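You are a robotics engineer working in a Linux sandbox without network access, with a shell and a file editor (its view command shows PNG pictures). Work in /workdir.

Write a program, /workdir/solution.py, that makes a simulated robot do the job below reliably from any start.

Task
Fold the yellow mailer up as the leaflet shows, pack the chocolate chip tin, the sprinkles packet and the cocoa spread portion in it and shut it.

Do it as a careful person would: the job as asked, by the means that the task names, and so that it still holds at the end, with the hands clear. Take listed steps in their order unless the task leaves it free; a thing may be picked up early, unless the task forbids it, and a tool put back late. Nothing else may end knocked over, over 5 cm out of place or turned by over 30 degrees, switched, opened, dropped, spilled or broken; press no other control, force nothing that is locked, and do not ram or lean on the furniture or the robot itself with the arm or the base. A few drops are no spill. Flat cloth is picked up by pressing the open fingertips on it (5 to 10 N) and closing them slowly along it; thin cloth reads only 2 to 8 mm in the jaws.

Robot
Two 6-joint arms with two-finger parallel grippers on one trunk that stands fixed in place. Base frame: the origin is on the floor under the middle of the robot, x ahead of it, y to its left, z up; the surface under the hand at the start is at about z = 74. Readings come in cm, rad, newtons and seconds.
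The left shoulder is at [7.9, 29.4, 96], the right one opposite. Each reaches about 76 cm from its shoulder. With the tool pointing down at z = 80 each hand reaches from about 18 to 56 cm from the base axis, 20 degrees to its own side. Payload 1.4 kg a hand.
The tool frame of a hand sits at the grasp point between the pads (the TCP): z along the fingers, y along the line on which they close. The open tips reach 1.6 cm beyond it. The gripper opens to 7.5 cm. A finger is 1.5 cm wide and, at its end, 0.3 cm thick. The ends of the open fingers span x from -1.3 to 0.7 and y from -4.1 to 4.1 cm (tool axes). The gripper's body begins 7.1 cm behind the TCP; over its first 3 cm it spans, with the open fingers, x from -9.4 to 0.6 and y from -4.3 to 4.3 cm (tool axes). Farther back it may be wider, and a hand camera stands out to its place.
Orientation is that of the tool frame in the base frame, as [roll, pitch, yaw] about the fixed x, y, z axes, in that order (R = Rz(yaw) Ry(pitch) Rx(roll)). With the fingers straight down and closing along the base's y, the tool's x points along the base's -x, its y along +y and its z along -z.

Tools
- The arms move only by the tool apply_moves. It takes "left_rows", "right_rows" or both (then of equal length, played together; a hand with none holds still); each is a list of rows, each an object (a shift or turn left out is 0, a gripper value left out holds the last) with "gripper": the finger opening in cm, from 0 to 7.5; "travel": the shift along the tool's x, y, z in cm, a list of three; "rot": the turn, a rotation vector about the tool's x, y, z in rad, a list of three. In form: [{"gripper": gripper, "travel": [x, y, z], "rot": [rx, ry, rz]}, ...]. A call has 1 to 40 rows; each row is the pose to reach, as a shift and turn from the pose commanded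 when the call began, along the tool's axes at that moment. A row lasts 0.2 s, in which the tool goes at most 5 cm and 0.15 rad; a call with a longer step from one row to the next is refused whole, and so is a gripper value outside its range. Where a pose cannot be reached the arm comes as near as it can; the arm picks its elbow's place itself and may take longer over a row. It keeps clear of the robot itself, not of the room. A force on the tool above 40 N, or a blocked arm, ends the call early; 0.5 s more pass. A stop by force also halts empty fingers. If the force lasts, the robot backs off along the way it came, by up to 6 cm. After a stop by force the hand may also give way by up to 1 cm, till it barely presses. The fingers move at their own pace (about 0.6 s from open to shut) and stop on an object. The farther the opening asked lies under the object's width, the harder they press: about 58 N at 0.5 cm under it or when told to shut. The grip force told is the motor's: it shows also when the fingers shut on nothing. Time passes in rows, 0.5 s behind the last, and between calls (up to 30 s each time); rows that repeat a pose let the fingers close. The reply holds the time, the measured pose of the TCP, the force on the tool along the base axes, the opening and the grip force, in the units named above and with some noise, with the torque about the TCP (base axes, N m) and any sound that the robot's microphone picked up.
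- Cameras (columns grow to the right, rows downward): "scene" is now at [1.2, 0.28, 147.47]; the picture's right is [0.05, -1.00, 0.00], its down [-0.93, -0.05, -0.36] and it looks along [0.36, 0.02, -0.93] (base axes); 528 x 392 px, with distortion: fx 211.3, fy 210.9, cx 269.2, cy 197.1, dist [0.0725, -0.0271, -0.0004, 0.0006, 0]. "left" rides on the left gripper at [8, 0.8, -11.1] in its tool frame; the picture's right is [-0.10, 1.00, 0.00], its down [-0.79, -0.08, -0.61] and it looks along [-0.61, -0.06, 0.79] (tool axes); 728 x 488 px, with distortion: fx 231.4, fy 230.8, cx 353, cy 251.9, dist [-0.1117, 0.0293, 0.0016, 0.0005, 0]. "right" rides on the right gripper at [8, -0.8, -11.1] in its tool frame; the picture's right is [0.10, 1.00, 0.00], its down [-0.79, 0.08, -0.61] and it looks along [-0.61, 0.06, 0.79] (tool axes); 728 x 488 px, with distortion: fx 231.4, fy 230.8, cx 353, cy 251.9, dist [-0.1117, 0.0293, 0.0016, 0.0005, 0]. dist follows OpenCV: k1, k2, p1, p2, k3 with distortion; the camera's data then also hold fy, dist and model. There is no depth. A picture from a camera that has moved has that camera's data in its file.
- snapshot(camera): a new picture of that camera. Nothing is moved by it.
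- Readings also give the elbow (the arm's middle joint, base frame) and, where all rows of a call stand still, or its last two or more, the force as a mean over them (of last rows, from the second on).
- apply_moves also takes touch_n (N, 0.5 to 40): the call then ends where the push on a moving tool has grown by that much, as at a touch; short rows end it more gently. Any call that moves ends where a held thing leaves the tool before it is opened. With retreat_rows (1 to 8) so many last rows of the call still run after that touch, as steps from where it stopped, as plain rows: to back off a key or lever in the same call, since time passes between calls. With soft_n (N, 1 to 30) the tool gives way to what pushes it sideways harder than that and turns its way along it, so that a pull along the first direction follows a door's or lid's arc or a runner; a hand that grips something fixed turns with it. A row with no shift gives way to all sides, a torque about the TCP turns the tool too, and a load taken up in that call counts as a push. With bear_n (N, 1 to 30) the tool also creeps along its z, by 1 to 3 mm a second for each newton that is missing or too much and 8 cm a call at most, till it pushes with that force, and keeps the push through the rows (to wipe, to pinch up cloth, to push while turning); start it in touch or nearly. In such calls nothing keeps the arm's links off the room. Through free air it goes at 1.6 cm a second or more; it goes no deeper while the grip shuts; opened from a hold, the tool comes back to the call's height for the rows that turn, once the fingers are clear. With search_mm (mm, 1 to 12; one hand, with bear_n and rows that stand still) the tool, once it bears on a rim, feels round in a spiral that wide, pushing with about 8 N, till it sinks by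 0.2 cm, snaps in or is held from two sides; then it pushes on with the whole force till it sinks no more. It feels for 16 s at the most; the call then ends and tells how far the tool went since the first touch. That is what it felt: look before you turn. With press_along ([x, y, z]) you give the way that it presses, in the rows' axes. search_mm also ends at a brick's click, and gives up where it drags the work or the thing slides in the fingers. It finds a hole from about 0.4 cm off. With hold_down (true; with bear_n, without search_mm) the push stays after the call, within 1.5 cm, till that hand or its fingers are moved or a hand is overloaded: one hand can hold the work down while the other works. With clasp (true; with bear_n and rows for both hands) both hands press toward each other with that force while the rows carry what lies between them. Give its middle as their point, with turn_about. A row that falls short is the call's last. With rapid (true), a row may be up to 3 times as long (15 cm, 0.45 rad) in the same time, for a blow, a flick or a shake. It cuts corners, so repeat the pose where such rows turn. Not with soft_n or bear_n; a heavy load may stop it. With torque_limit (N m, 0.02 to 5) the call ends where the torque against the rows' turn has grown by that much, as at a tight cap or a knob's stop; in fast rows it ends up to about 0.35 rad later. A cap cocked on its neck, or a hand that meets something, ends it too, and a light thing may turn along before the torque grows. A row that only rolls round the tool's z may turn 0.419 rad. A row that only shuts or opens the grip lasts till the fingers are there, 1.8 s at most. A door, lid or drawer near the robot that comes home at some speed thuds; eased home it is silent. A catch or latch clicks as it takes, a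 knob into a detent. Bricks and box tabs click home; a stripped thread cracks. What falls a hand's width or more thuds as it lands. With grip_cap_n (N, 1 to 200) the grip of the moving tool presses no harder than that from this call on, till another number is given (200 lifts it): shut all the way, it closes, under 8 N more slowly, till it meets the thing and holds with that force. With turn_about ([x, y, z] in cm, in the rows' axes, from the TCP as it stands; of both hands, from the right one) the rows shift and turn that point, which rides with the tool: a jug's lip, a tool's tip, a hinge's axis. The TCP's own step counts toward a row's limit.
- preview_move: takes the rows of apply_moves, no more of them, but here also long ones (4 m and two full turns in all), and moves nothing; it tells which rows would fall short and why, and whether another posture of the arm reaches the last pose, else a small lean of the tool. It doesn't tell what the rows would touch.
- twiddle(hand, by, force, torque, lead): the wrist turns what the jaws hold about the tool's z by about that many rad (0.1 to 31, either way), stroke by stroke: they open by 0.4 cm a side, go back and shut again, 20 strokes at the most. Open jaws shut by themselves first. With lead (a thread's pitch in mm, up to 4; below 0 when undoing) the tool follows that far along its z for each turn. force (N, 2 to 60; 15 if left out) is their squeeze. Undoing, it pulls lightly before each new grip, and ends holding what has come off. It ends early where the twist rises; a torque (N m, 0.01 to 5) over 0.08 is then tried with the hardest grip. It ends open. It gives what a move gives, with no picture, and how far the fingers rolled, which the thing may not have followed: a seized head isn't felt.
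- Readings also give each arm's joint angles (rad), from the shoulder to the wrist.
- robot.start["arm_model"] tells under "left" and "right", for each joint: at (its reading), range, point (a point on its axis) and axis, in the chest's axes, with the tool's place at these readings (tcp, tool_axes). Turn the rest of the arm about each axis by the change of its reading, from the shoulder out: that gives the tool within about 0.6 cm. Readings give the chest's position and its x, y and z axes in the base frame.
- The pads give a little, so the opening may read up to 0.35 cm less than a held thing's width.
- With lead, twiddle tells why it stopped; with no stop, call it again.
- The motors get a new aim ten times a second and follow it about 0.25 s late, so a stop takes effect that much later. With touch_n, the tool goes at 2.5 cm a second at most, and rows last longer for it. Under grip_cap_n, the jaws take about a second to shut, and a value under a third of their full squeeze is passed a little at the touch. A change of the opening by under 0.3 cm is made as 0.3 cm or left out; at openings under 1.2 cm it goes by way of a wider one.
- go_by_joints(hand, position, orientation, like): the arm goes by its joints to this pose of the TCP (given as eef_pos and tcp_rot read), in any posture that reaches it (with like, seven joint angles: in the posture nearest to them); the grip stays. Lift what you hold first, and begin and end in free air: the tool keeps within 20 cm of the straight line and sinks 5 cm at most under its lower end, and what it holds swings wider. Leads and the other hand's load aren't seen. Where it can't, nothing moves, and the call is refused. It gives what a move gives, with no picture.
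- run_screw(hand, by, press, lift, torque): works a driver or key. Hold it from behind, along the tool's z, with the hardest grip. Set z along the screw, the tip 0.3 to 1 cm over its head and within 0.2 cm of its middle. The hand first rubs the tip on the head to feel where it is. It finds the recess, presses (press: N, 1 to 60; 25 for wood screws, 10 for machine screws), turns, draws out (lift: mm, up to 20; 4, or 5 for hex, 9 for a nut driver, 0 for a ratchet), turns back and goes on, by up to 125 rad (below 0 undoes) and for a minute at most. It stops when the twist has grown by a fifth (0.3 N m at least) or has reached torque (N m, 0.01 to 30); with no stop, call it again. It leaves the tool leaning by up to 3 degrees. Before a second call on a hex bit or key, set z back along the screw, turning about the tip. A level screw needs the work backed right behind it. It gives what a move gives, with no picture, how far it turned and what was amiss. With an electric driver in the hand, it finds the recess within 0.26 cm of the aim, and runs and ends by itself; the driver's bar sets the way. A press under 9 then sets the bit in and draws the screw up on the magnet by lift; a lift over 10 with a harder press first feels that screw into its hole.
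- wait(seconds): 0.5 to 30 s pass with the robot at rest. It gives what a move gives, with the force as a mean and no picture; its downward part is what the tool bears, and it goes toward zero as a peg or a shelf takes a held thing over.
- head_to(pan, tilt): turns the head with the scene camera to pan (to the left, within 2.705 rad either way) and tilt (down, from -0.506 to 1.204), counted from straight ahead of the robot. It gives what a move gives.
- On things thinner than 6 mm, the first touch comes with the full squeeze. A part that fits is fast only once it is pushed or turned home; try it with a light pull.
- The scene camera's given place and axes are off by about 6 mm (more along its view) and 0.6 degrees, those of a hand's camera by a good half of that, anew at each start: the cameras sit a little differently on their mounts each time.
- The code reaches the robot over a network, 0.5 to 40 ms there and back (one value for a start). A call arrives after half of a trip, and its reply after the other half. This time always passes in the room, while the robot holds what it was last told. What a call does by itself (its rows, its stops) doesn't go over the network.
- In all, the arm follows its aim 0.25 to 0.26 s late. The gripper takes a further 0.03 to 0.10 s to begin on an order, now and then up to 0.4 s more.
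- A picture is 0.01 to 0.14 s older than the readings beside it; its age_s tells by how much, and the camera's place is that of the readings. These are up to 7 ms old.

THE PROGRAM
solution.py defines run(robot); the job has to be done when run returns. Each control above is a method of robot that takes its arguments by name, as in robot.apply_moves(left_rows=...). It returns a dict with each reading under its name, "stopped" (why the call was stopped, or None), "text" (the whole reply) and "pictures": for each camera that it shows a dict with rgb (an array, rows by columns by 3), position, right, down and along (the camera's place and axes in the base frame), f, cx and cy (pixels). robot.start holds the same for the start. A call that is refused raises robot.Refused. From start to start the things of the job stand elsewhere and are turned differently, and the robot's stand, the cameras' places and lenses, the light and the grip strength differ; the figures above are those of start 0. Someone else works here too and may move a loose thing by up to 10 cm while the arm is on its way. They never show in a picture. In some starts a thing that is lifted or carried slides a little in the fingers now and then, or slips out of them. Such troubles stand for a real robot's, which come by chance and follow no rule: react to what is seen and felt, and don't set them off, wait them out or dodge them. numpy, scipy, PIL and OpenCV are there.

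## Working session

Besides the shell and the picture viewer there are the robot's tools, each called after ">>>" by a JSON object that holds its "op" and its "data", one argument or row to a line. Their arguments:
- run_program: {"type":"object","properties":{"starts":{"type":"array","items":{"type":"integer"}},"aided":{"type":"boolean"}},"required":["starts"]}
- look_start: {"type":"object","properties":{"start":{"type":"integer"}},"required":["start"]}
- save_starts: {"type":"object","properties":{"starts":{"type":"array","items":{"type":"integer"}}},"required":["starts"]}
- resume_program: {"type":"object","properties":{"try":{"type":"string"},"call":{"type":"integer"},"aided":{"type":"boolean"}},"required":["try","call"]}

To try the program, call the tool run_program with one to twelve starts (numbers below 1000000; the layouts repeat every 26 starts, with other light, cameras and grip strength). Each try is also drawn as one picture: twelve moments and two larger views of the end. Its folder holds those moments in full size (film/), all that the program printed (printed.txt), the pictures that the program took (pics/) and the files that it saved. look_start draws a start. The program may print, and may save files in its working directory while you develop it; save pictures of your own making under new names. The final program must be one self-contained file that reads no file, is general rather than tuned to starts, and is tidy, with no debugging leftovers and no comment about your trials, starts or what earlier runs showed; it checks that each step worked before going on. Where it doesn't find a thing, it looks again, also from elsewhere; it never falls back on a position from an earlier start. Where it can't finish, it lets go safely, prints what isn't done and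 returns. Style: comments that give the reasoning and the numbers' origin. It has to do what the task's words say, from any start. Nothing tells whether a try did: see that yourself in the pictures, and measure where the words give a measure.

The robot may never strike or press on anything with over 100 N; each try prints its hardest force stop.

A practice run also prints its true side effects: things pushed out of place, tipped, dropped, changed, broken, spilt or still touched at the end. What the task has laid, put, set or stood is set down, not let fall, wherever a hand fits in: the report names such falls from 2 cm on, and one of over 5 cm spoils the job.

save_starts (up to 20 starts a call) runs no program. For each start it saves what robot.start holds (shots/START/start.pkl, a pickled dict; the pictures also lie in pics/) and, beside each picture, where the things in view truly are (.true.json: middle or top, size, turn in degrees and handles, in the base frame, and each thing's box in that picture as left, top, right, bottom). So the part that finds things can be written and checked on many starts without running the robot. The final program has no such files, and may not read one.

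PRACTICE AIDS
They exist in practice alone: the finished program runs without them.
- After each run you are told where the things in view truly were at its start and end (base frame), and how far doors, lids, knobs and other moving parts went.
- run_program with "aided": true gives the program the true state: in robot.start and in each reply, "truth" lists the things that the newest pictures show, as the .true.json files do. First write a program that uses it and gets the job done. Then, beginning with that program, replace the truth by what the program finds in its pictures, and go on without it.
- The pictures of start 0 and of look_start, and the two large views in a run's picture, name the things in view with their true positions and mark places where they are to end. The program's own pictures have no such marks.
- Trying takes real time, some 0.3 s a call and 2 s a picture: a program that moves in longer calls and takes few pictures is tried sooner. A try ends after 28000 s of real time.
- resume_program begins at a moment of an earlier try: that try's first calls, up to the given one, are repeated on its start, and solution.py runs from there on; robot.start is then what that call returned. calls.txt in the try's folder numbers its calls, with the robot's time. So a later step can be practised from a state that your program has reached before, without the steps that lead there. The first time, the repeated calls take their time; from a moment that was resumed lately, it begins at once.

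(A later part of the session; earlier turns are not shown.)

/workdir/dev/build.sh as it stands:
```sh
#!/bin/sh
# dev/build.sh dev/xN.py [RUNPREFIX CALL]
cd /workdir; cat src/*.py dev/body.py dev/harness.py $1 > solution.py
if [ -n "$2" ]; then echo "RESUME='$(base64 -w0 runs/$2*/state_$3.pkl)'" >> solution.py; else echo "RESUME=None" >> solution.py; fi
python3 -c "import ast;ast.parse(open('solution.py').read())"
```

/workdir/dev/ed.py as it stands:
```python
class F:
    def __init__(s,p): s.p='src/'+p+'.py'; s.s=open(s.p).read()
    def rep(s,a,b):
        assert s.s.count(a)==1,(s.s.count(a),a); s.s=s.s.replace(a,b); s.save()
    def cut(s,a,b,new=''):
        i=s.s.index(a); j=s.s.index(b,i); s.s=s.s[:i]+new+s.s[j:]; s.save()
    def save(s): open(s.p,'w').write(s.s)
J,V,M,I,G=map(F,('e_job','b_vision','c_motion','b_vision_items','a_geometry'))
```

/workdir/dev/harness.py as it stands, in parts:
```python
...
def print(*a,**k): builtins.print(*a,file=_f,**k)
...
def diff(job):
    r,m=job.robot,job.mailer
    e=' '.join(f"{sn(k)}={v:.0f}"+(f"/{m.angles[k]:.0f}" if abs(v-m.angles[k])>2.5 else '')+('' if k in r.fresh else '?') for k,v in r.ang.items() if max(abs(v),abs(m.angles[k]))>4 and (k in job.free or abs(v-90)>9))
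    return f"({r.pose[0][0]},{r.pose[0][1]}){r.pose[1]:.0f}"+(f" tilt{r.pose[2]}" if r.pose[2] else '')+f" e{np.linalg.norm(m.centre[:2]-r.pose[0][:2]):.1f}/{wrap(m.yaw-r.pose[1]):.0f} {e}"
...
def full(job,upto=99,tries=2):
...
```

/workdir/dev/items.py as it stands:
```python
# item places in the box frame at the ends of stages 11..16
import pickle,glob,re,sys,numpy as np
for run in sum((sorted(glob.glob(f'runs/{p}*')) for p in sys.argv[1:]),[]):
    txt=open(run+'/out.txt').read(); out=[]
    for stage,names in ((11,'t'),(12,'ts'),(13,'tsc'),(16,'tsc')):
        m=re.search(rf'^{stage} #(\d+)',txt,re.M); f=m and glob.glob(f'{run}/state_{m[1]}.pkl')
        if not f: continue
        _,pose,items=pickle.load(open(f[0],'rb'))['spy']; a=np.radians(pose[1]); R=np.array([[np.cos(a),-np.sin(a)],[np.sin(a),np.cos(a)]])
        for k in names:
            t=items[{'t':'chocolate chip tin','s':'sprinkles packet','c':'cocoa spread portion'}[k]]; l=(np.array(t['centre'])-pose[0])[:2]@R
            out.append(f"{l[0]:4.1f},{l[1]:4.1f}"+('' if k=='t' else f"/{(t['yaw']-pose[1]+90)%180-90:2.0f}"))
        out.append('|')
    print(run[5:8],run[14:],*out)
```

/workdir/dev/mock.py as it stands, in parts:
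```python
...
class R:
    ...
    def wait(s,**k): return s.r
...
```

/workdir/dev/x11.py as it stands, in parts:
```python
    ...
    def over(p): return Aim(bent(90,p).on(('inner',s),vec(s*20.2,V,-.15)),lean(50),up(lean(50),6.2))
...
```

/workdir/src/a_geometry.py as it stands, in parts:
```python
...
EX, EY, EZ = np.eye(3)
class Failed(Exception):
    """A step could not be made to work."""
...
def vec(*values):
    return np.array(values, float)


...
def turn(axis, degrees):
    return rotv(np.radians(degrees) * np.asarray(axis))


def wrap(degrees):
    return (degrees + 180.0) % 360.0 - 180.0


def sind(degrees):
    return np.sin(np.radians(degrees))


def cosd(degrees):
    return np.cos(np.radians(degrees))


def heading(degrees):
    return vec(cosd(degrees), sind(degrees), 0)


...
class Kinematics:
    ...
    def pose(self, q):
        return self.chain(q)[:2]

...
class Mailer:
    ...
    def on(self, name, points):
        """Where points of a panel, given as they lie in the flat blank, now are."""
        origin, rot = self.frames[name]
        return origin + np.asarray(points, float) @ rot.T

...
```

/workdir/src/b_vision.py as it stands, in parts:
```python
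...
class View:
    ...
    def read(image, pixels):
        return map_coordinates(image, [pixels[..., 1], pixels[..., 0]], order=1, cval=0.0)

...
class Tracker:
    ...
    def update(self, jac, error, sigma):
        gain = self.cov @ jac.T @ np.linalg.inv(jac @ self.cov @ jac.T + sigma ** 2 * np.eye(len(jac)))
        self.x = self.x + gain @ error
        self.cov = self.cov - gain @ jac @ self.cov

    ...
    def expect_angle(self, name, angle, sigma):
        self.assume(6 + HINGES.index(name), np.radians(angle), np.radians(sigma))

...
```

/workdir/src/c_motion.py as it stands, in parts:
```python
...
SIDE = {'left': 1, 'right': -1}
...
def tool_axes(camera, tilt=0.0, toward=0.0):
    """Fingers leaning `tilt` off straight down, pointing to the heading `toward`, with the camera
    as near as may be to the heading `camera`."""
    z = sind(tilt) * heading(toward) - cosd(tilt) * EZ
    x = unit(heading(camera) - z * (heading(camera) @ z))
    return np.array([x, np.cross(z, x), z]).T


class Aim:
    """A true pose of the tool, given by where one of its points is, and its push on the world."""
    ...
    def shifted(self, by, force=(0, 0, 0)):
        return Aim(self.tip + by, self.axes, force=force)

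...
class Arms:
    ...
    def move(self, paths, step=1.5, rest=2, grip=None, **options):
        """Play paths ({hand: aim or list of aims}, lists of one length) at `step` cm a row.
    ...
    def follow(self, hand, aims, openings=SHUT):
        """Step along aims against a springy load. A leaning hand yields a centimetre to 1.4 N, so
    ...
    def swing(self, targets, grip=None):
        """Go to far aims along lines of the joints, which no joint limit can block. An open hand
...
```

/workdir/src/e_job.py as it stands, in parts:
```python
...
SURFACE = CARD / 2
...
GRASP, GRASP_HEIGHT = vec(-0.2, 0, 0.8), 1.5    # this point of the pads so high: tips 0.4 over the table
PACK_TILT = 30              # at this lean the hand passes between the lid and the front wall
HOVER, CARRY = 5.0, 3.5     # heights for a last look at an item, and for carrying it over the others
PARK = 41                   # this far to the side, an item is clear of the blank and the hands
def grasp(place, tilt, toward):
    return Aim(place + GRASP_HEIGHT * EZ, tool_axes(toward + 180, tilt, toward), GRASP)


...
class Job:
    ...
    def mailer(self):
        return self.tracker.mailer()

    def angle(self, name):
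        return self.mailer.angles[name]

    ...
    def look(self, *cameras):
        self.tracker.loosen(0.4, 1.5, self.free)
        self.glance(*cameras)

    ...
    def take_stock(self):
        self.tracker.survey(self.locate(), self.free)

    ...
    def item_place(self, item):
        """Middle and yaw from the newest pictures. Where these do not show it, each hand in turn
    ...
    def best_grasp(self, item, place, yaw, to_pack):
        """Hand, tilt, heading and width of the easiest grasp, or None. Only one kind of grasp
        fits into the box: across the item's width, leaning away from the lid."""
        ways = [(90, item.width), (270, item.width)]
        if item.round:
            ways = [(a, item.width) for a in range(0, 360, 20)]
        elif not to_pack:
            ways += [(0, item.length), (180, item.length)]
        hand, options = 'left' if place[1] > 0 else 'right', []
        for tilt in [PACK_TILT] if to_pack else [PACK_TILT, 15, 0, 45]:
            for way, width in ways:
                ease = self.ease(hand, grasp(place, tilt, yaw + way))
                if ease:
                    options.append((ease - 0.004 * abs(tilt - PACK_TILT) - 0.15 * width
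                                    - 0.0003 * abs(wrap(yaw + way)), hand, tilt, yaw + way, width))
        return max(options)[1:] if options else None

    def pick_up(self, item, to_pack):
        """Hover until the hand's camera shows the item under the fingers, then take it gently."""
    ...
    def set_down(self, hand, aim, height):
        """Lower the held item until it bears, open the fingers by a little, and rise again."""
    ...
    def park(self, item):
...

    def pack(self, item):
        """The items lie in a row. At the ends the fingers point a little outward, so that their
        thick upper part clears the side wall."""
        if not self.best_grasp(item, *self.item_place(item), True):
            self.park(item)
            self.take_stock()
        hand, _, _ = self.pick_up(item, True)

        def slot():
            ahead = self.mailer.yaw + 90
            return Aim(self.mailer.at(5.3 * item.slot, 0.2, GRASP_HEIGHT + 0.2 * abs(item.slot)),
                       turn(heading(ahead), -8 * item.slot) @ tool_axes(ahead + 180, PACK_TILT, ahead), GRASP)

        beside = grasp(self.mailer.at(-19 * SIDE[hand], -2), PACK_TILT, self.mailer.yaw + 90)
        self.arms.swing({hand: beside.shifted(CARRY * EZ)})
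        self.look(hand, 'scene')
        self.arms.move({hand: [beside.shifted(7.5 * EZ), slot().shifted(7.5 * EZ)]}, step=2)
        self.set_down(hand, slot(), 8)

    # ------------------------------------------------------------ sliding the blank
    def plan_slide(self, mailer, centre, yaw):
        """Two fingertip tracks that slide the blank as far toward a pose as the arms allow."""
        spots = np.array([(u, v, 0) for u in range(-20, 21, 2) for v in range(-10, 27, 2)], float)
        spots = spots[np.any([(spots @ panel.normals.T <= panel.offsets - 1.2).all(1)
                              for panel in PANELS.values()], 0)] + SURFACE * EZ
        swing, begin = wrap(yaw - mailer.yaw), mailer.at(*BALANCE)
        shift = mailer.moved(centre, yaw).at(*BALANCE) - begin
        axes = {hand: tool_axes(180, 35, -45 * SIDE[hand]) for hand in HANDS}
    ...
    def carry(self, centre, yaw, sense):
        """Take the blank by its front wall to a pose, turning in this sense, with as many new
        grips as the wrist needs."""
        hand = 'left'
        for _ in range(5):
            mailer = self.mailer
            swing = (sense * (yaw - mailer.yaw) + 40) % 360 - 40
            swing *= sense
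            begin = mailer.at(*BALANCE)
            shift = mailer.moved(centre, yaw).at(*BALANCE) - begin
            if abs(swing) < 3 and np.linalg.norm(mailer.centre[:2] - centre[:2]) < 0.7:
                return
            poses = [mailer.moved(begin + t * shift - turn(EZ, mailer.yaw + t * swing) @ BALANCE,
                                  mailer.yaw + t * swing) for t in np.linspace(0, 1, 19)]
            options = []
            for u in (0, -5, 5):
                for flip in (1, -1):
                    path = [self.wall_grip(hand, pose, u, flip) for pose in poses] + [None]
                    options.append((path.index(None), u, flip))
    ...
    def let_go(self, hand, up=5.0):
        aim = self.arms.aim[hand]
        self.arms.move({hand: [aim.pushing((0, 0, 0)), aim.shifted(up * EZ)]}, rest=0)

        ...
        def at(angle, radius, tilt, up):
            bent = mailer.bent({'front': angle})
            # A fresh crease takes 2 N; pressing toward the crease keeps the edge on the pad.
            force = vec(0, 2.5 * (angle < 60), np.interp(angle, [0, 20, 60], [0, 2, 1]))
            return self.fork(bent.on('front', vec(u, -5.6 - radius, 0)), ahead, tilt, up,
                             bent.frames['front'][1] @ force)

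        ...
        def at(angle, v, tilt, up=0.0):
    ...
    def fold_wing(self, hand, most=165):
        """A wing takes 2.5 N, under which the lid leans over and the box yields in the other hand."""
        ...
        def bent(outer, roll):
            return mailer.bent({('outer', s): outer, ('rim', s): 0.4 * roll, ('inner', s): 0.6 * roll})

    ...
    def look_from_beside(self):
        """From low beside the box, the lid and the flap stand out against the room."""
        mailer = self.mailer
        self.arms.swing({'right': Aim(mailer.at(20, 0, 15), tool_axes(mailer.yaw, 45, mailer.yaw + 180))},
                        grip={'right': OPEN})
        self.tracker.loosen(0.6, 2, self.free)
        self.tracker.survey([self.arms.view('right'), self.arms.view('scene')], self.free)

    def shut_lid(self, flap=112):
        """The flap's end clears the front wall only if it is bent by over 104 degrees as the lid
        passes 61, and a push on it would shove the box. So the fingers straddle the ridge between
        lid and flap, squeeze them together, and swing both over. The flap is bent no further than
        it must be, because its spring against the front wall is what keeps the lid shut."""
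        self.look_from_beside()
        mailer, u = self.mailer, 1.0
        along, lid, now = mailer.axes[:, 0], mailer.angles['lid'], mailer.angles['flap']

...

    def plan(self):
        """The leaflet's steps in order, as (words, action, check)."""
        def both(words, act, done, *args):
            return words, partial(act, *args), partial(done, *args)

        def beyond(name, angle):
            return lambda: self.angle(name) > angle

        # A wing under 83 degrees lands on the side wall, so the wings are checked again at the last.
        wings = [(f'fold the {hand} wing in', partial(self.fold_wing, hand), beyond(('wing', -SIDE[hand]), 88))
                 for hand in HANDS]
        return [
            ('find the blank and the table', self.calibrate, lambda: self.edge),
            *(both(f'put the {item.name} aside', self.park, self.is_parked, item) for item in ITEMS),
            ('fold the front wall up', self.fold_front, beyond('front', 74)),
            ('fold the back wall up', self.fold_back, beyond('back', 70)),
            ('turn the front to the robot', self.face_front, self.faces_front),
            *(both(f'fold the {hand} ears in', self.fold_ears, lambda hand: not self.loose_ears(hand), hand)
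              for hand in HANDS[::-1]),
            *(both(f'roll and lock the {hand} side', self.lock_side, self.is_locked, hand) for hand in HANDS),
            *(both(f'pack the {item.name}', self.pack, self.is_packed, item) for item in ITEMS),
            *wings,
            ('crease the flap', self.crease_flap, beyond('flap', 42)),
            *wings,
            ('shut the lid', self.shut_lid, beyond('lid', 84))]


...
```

```bash
cd /workdir && cat > /tmp/e.py <<'E'
exec(open('dev/ed.py').read())
J.rep("PACK_TILT = 30              # at this lean the hand passes between the lid and the front wall\n",
"""# For each place in the box's row: how far back (v) the item lies, and the lean at which the hand then
# passes between the lid and the front wall. The middle one lies behind where the fingers hold the others.
SLOTS = {-1: (-0.7, 30), 0: (2.3, 42), 1: (-0.7, 30)}
""")
J.rep('''        for tilt in [PACK_TILT] if to_pack else [PACK_TILT, 15, 0, 45]:''','''        for tilt in [SLOTS[item.slot][1]] if to_pack else [30, 15, 0, 45]:''')
J.rep("abs(tilt - PACK_TILT)","abs(tilt - 30)")
J.cut("    def pack(self, item):","    # ------------------------------------------------------------ sliding",'''    def pack(self, item):
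        """At the row's ends the fingers point a little outward, so that their thick upper part clears
        the side wall. These items come down well beside the middle one and are then moved up to it,
        because the wings will need the last centimetre and a half along the sides."""
        if not self.best_grasp(item, *self.item_place(item), True):
            self.park(item)
            self.take_stock()
        hand, tilt, _ = self.pick_up(item, True)

        def slot(u, up=0.0):
            ahead = self.mailer.yaw + 90
            return Aim(self.mailer.at(u * item.slot, SLOTS[item.slot][0], GRASP_HEIGHT + 0.2 * abs(item.slot) + up),
                       turn(heading(ahead), -8 * item.slot) @ tool_axes(ahead + 180, tilt, ahead), GRASP)

        beside = grasp(self.mailer.at(-19 * SIDE[hand], -2), tilt, self.mailer.yaw + 90)
        self.arms.swing({hand: beside.shifted(CARRY * EZ)})
        self.look(hand, 'scene')
        self.arms.move({hand: [beside.shifted(7.5 * EZ), slot(5.3, 7.5)]}, step=2)
        self.arms.move({hand: slot(5.3, 1.2)}, step=1, rest=0)
        self.set_down(hand, slot(4.6), 8)

''')
E
python3 /tmp/e.py; grep -n PACK_TILT src/*.py; cat > /tmp/a.py <<'E'
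exec(open('dev/replay.py').read())
import re as _re
for run in sorted(glob.glob('runs/085_*')):
    txt=open(run+'/out.txt').read()
    a,b=[int(_re.search(rf'^{i} #(\d+)',txt,_re.M)[1]) for i in (4,6)]
    log=pickle.load(open(run+'/log.pkl','rb'))
    st=pickle.load(open(run+f'/state_{a}.pkl','rb'))
    def mk(c,dd): o=c.__new__(c); o.__dict__.update(dd); return o
    T=mk(Tracker,st['tracker']); T.kin={h:mk(Kinematics,k) for h,k in st['kin'].items()}
    out=[]
    for e0,e,e2 in zip(log,log[1:],log[2:]):
        if a<e['n']<=b-3 and e['camera']=='scene' and e0['n']==e['n']-1:
            T.x=e2['x']; m=T.mailer(); out.append(f"{m.centre[0]:.1f},{m.centre[1]:.1f}/{wrap(m.yaw):.0f}")
    print(run[14:],'  '.join(out[:14]))
E
python3 /tmp/a.py
```

```text
66 42.8,6.0/-149  51.3,4.0/90  41.7,0.9/-101  42.1,-0.1/-90
72 41.1,5.9/-159  51.2,3.5/90  41.5,1.5/-110  42.1,-0.2/-90
73 42.3,5.7/-151  51.4,3.5/90  41.8,2.4/-110  42.0,0.3/-90
74 43.2,5.2/-149  51.3,3.7/90  41.6,1.9/-110  42.3,0.1/-90
75 40.8,6.9/-160  50.6,3.8/89  50.7,4.0/89  52.2,4.1/90  51.2,4.2/90  41.7,2.5/-109  42.0,0.2/-90
77 43.0,6.0/-150  51.2,3.9/90  41.6,1.8/-110  41.9,0.2/-90
79 40.9,6.1/-158  50.9,3.6/90  41.4,2.0/-110  42.2,0.4/-90
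81 44.1,6.4/-159  51.1,4.2/90  42.0,2.4/-109  42.3,0.1/-90
82 40.6,6.1/-159  51.1,3.9/90  41.7,2.1/-109  42.1,0.3/-90
84 46.4,5.7/-149  51.3,4.1/90  41.6,1.9/-109  42.1,-0.1/-90
87 49.5,5.7/-148  51.3,3.8/91  44.1,1.0/-100  44.4,0.0/-90
94 41.1,6.4/-160  50.9,3.8/89  41.4,1.9/-110  41.8,-0.1/-90
```

```bash
cd /workdir && cat > /tmp/e.py <<'E'
exec(open('dev/ed.py').read())
J.rep('''        hand = 'left'
        for _ in range(5):
''','''        hand = 'left'
        for within in (0.7, 0.7, 0.8, 0.9, 1.0, 1.2):
''')
J.rep("np.linalg.norm(mailer.centre[:2] - centre[:2]) < 0.7:","np.linalg.norm(mailer.centre[:2] - centre[:2]) < within:")
J.cut("    def shut_lid(self, flap=112):","    def plan(self):",'''    def over_ridge(self, point, finger, opening, tilt, push, lean):
        """The right hand astride the ridge between lid and flap, and its opening. The near (1) or far (-1)
        fingertip is at the point. The hand's tilt and the push's lean turn the way that the lid shuts."""
        mailer = self.mailer
        along = mailer.axes[:, 0]
        return Aim(point, turn(along, tilt) @ mailer.axes @ turn(EX, 180) @ turn(EY, -48),
                   vec(0.6, finger * opening / 2, 1.6), turn(along, lean) @ EZ * -push), opening

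    def on_lid(self, lid, tilt=15, opening=6.0, push=2.5):
        point = self.mailer.bent({'lid': lid}).on('lid', vec(1, 19.1, -0.2))
        return self.over_ridge(point, -1, opening, tilt, push, 10)

    def tuck_flap(self, flap=112):
        """The flap's end clears the front wall only if it is bent by over 104 degrees as the lid
        passes 61, and a push on it would shove the box. So the fingers straddle the ridge, squeeze
        lid and flap together, and swing both over. The flap is bent no further than it must be,
        because its spring against the front wall is what keeps the lid shut."""
        mailer = self.mailer
        lid, now = mailer.angles['lid'], mailer.angles['flap']
        if lid > 20:
            raise Failed('the flap has sprung out in front of the box')

        def straddle(lid, angle, reach, tilt, spare, push, lean=0.0):
            point = mailer.bent({'lid': lid, 'flap': angle}).on('flap', vec(1, 22.57 + reach, -SURFACE))
            return self.over_ridge(point, 1, reach * sind(angle) / cosd(tilt - lid) + spare, tilt, push, lean)

        # The lid leans over under the push, and the more so the nearer to the ridge the fingertip is.
        # So that one begins far out on the flap, and moves in only once the flap is past a right angle.
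        squeeze = [straddle(lid + give, *rest) for give, *rest in (
            (0, now, 4.3, 10, 1.5, 0), (2, 65, 4.3, 5, 1.5, 0.8), (4, 75, 4.3, 0, 1.5, 1.2, 8),
            (5, 85, 4.3, -5, 1.3, 1.5, 12), (6, 95, 4, -10, 1.2, 1.8, 15), (8, 103, 3.7, -15, 1, 2.2, 15),
            (11, flap - 3, 3.5, -18, 0.8, 2.4, 12))]
        above, opening = straddle(lid, now - 12, 4.3, 10, 1.5, 0)
        self.arms.swing({'right': above.shifted(2 * EZ)}, grip={'right': opening})
        self.arms.follow('right', *zip(
            (above, opening), *squeeze,
            *(straddle(a, flap, 3.5, a - 32, 0.3, np.interp(a, [25, 50], [2.6, 1.6]))
              for a in np.linspace(lid + 14, 70, 15)),
            self.on_lid(72, 30, 4.7), self.on_lid(75, 22), self.on_lid(80)))

    def shut_lid(self):
        """A lid that stays beyond 66 degrees has its flap tucked in already. It is held down for a
        while, so that its crease takes a set."""
        self.look_from_beside()
        if self.angle('lid') < 66:
            self.tuck_flap()
        else:
            above, opening = self.on_lid(45, push=0)
            self.arms.swing({'right': above}, grip={'right': opening})
        self.arms.follow('right', *zip(self.on_lid(85), self.on_lid(90)))
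        self.arms.move({'right': self.on_lid(90, push=8)[0]})
        self.robot.wait(seconds=12)
        self.let_go('right', 12)
        self.tracker.expect_angle('lid', 88, 3)
        self.tracker.expect_angle('flap', 90, 3)
        self.look_from_beside()

''')
E
python3 /tmp/e.py; python3 dev/mock.py $(seq 0 25) | cut -c1-250
```

```text
0 30 295 choc:30/-3/5.0 >46,-41 spri:30/21/4.0 >46,-41 s s s choc:42/5/5.0 >44,0 spri:30/-15/4.0 >41,-5 coco:30/66/4.2 >41,5
1 25 308 choc:30/6/5.0 >46,-41 spri:30/0/4.0 >46,-41 coco:30/-31/4.2 >42,41 s s s s choc:42/5/5.0 >44,0 spri:30/-15/4.0 >41,-5 coco:30/15/4.2 >41,5
2 24 287 choc:30/0/5.0 >36,-41 spri:30/-7/4.0 >34,-41 coco:30/61/4.2 >39,41 s choc:42/25/5.0 >44,0 spri:30/-15/4.0 >41,-5
3 29 302 choc:30/-3/5.0 >40,-41 spri:45/32/4.0 >40,-41 coco:30/21/4.2 >45,41 s s choc:42/5/5.0 >44,0 spri:30/-15/4.0 >41,-5 coco:30/15/4.2 >41,5
4 25 299 choc:30/-2/5.0 >50,-41 spri:30/-60/4.0 >46,-41 coco:30/-52/4.2 >42,41 s choc:42/5/5.0 >44,0 spri:30/-15/4.0 >41,-5 coco:30/15/4.2 >41,5
5 29 262 choc:30/6/5.0 >35,-41 coco:15/86/4.2 >36,41 s s s choc:42/25/5.0 >44,0 spri:30/-61/4.0 >41,-5 coco:30/15/4.2 >41,5 
   FAIL shut the lid: the flap has sprung out in front of the box ['shut_lid']

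6 35 277 choc:30/3/5.0 >40,-41 spri:30/13/4.0 >40,-41 s choc:42/5/5.0 >44,0 spri:30/-15/4.0 >41,-5
7 25 305 choc:30/-5/5.0 >43,-41 spri:30/-31/4.0 >43,-41 coco:30/99/4.2 >34,41 s s s choc:42/5/5.0 >44,0 spri:30/-15/4.0 >41,-5 coco:30/15/4.2 >41,5
8 26 289 choc:30/-2/5.0 >46,-41 spri:30/26/4.0 >46,-41 s choc:42/5/5.0 >44,0 spri:30/-15/4.0 >41,-5 coco:30/105/4.2 >41,5
9 40 309 choc:45/2/5.0 >46,-41 spri:30/64/4.0 >46,-41 coco:45/-58/4.2 >46,41 s s s s choc:42/5/5.0 >47,0 spri:30/-15/4.0 >44,-5 coco:30/15/4.2 >44,5
10 24 250 choc:30/3/5.0 >34,-41 coco:30/62/4.2 >41,41 s s s choc:42/25/5.0 >44,0 spri:30/-19/4.0 >41,-5
11 31 283 choc:30/-2/5.0 >43,-41 spri:30/22/4.0 >43,-41 s s s choc:42/5/5.0 >44,0 spri:30/-15/4.0 >41,-5
12 29 277 choc:30/-5/5.0 >36,-41 spri:30/-53/4.0 >36,-41 s choc:42/25/5.0 >44,0 spri:30/-15/4.0 >41,-5
13 30 295 choc:30/4/5.0 >36,-41 spri:30/-26/4.0 >35,-41 s s s choc:42/25/5.0 >44,0 spri:30/-15/4.0 >41,-5 coco:30/74/4.2 >41,5
14 29 299 choc:30/4/5.0 >46,-41 spri:45/-45/4.0 >46,-41 coco:45/35/4.2 >36,41 s choc:42/5/5.0 >44,0 spri:30/-15/4.0 >41,-5 coco:30/15/4.2 >41,5
15 24 299 choc:30/5/5.0 >46,-41 spri:30/50/4.0 >46,-41 coco:30/-74/4.2 >44,41 s choc:42/5/5.0 >44,0 spri:30/-15/4.0 >41,-5 coco:30/15/4.2 >41,5
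16 24 256 choc:30/-1/5.0 >38,-41 spri:30/27/4.0 >38,-41 s s s s s choc:42/5/5.0 >44,0 spri:30/-15/4.0 >41,-5 
   FAIL shut the lid: the flap has sprung out in front of the box ['shut_lid']

17 30 299 choc:45/10/5.0 >35,-41 spri:30/-49/4.0 >35,-41 coco:30/-95/4.2 >38,41 s choc:42/25/5.0 >44,0 spri:30/-15/4.0 >41,-5 coco:30/15/4.2 >41,5
18 30 301 choc:30/-7/5.0 >46,-41 spri:30/99/4.0 >46,-41 s s s s s choc:42/5/5.0 >44,0 spri:30/-15/4.0 >41,-5 coco:30/-54/4.2 >41,5
19 30 291 spri:30/-20/4.0 >46,-41 s s s s s choc:42/8/5.0 >44,0 spri:30/-15/4.0 >41,-5 coco:30/37/4.2 >41,5
20 25 283 choc:30/-9/5.0 >34,-41 coco:30/32/4.2 >45,41 s s s choc:42/25/5.0 >44,0 spri:30/34/4.0 >41,-5
21 30 298 choc:30/-7/5.0 >46,-41 spri:45/-24/6.5 >46,-41 s s s s choc:42/5/5.0 >44,0 spri:30/-105/4.0 >41,-5 coco:30/101/4.2 >41,5
22 31 287 choc:30/-7/5.0 >39,-41 spri:30/36/4.0 >37,-41 coco:30/31/4.2 >46,41 s choc:42/5/5.0 >44,0 spri:30/-15/4.0 >41,-5
23 25 295 choc:30/9/5.0 >46,-41 spri:15/-85/4.0 >38,-41 s s s choc:42/5/5.0 >44,0 spri:30/-15/4.0 >41,-5 coco:30/-44/4.2 >41,5
24 25 268 choc:30/-6/5.0 >46,-41 spri:45/86/4.0 >46,-41 s s s s s choc:42/5/5.0 >44,0 spri:30/-15/4.0 >41,-5 coco:30/4/4.2 >41,5
25 30 283 spri:30/55/4.0 >40,-41 coco:30/-75/4.2 >43,41 s s s choc:42/7/5.0 >44,0 spri:30/-15/4.0 >41,-5
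```

```bash
cd /workdir
cat > dev/x2.py <<'E'
def trial(job):
    yaw=job.robot.pose[1]
    full(job,17)
    if yaw in (120,161):
        job.fold_wing('left' if yaw==120 else 'right'); job.take_stock(); print('refold',diff(job))
    full(job)
    if yaw in (120,161): job.shut_lid(); job.take_stock(); print('repress',diff(job))
E
sh dev/build.sh dev/x2.py
```

```text
(no output)
```

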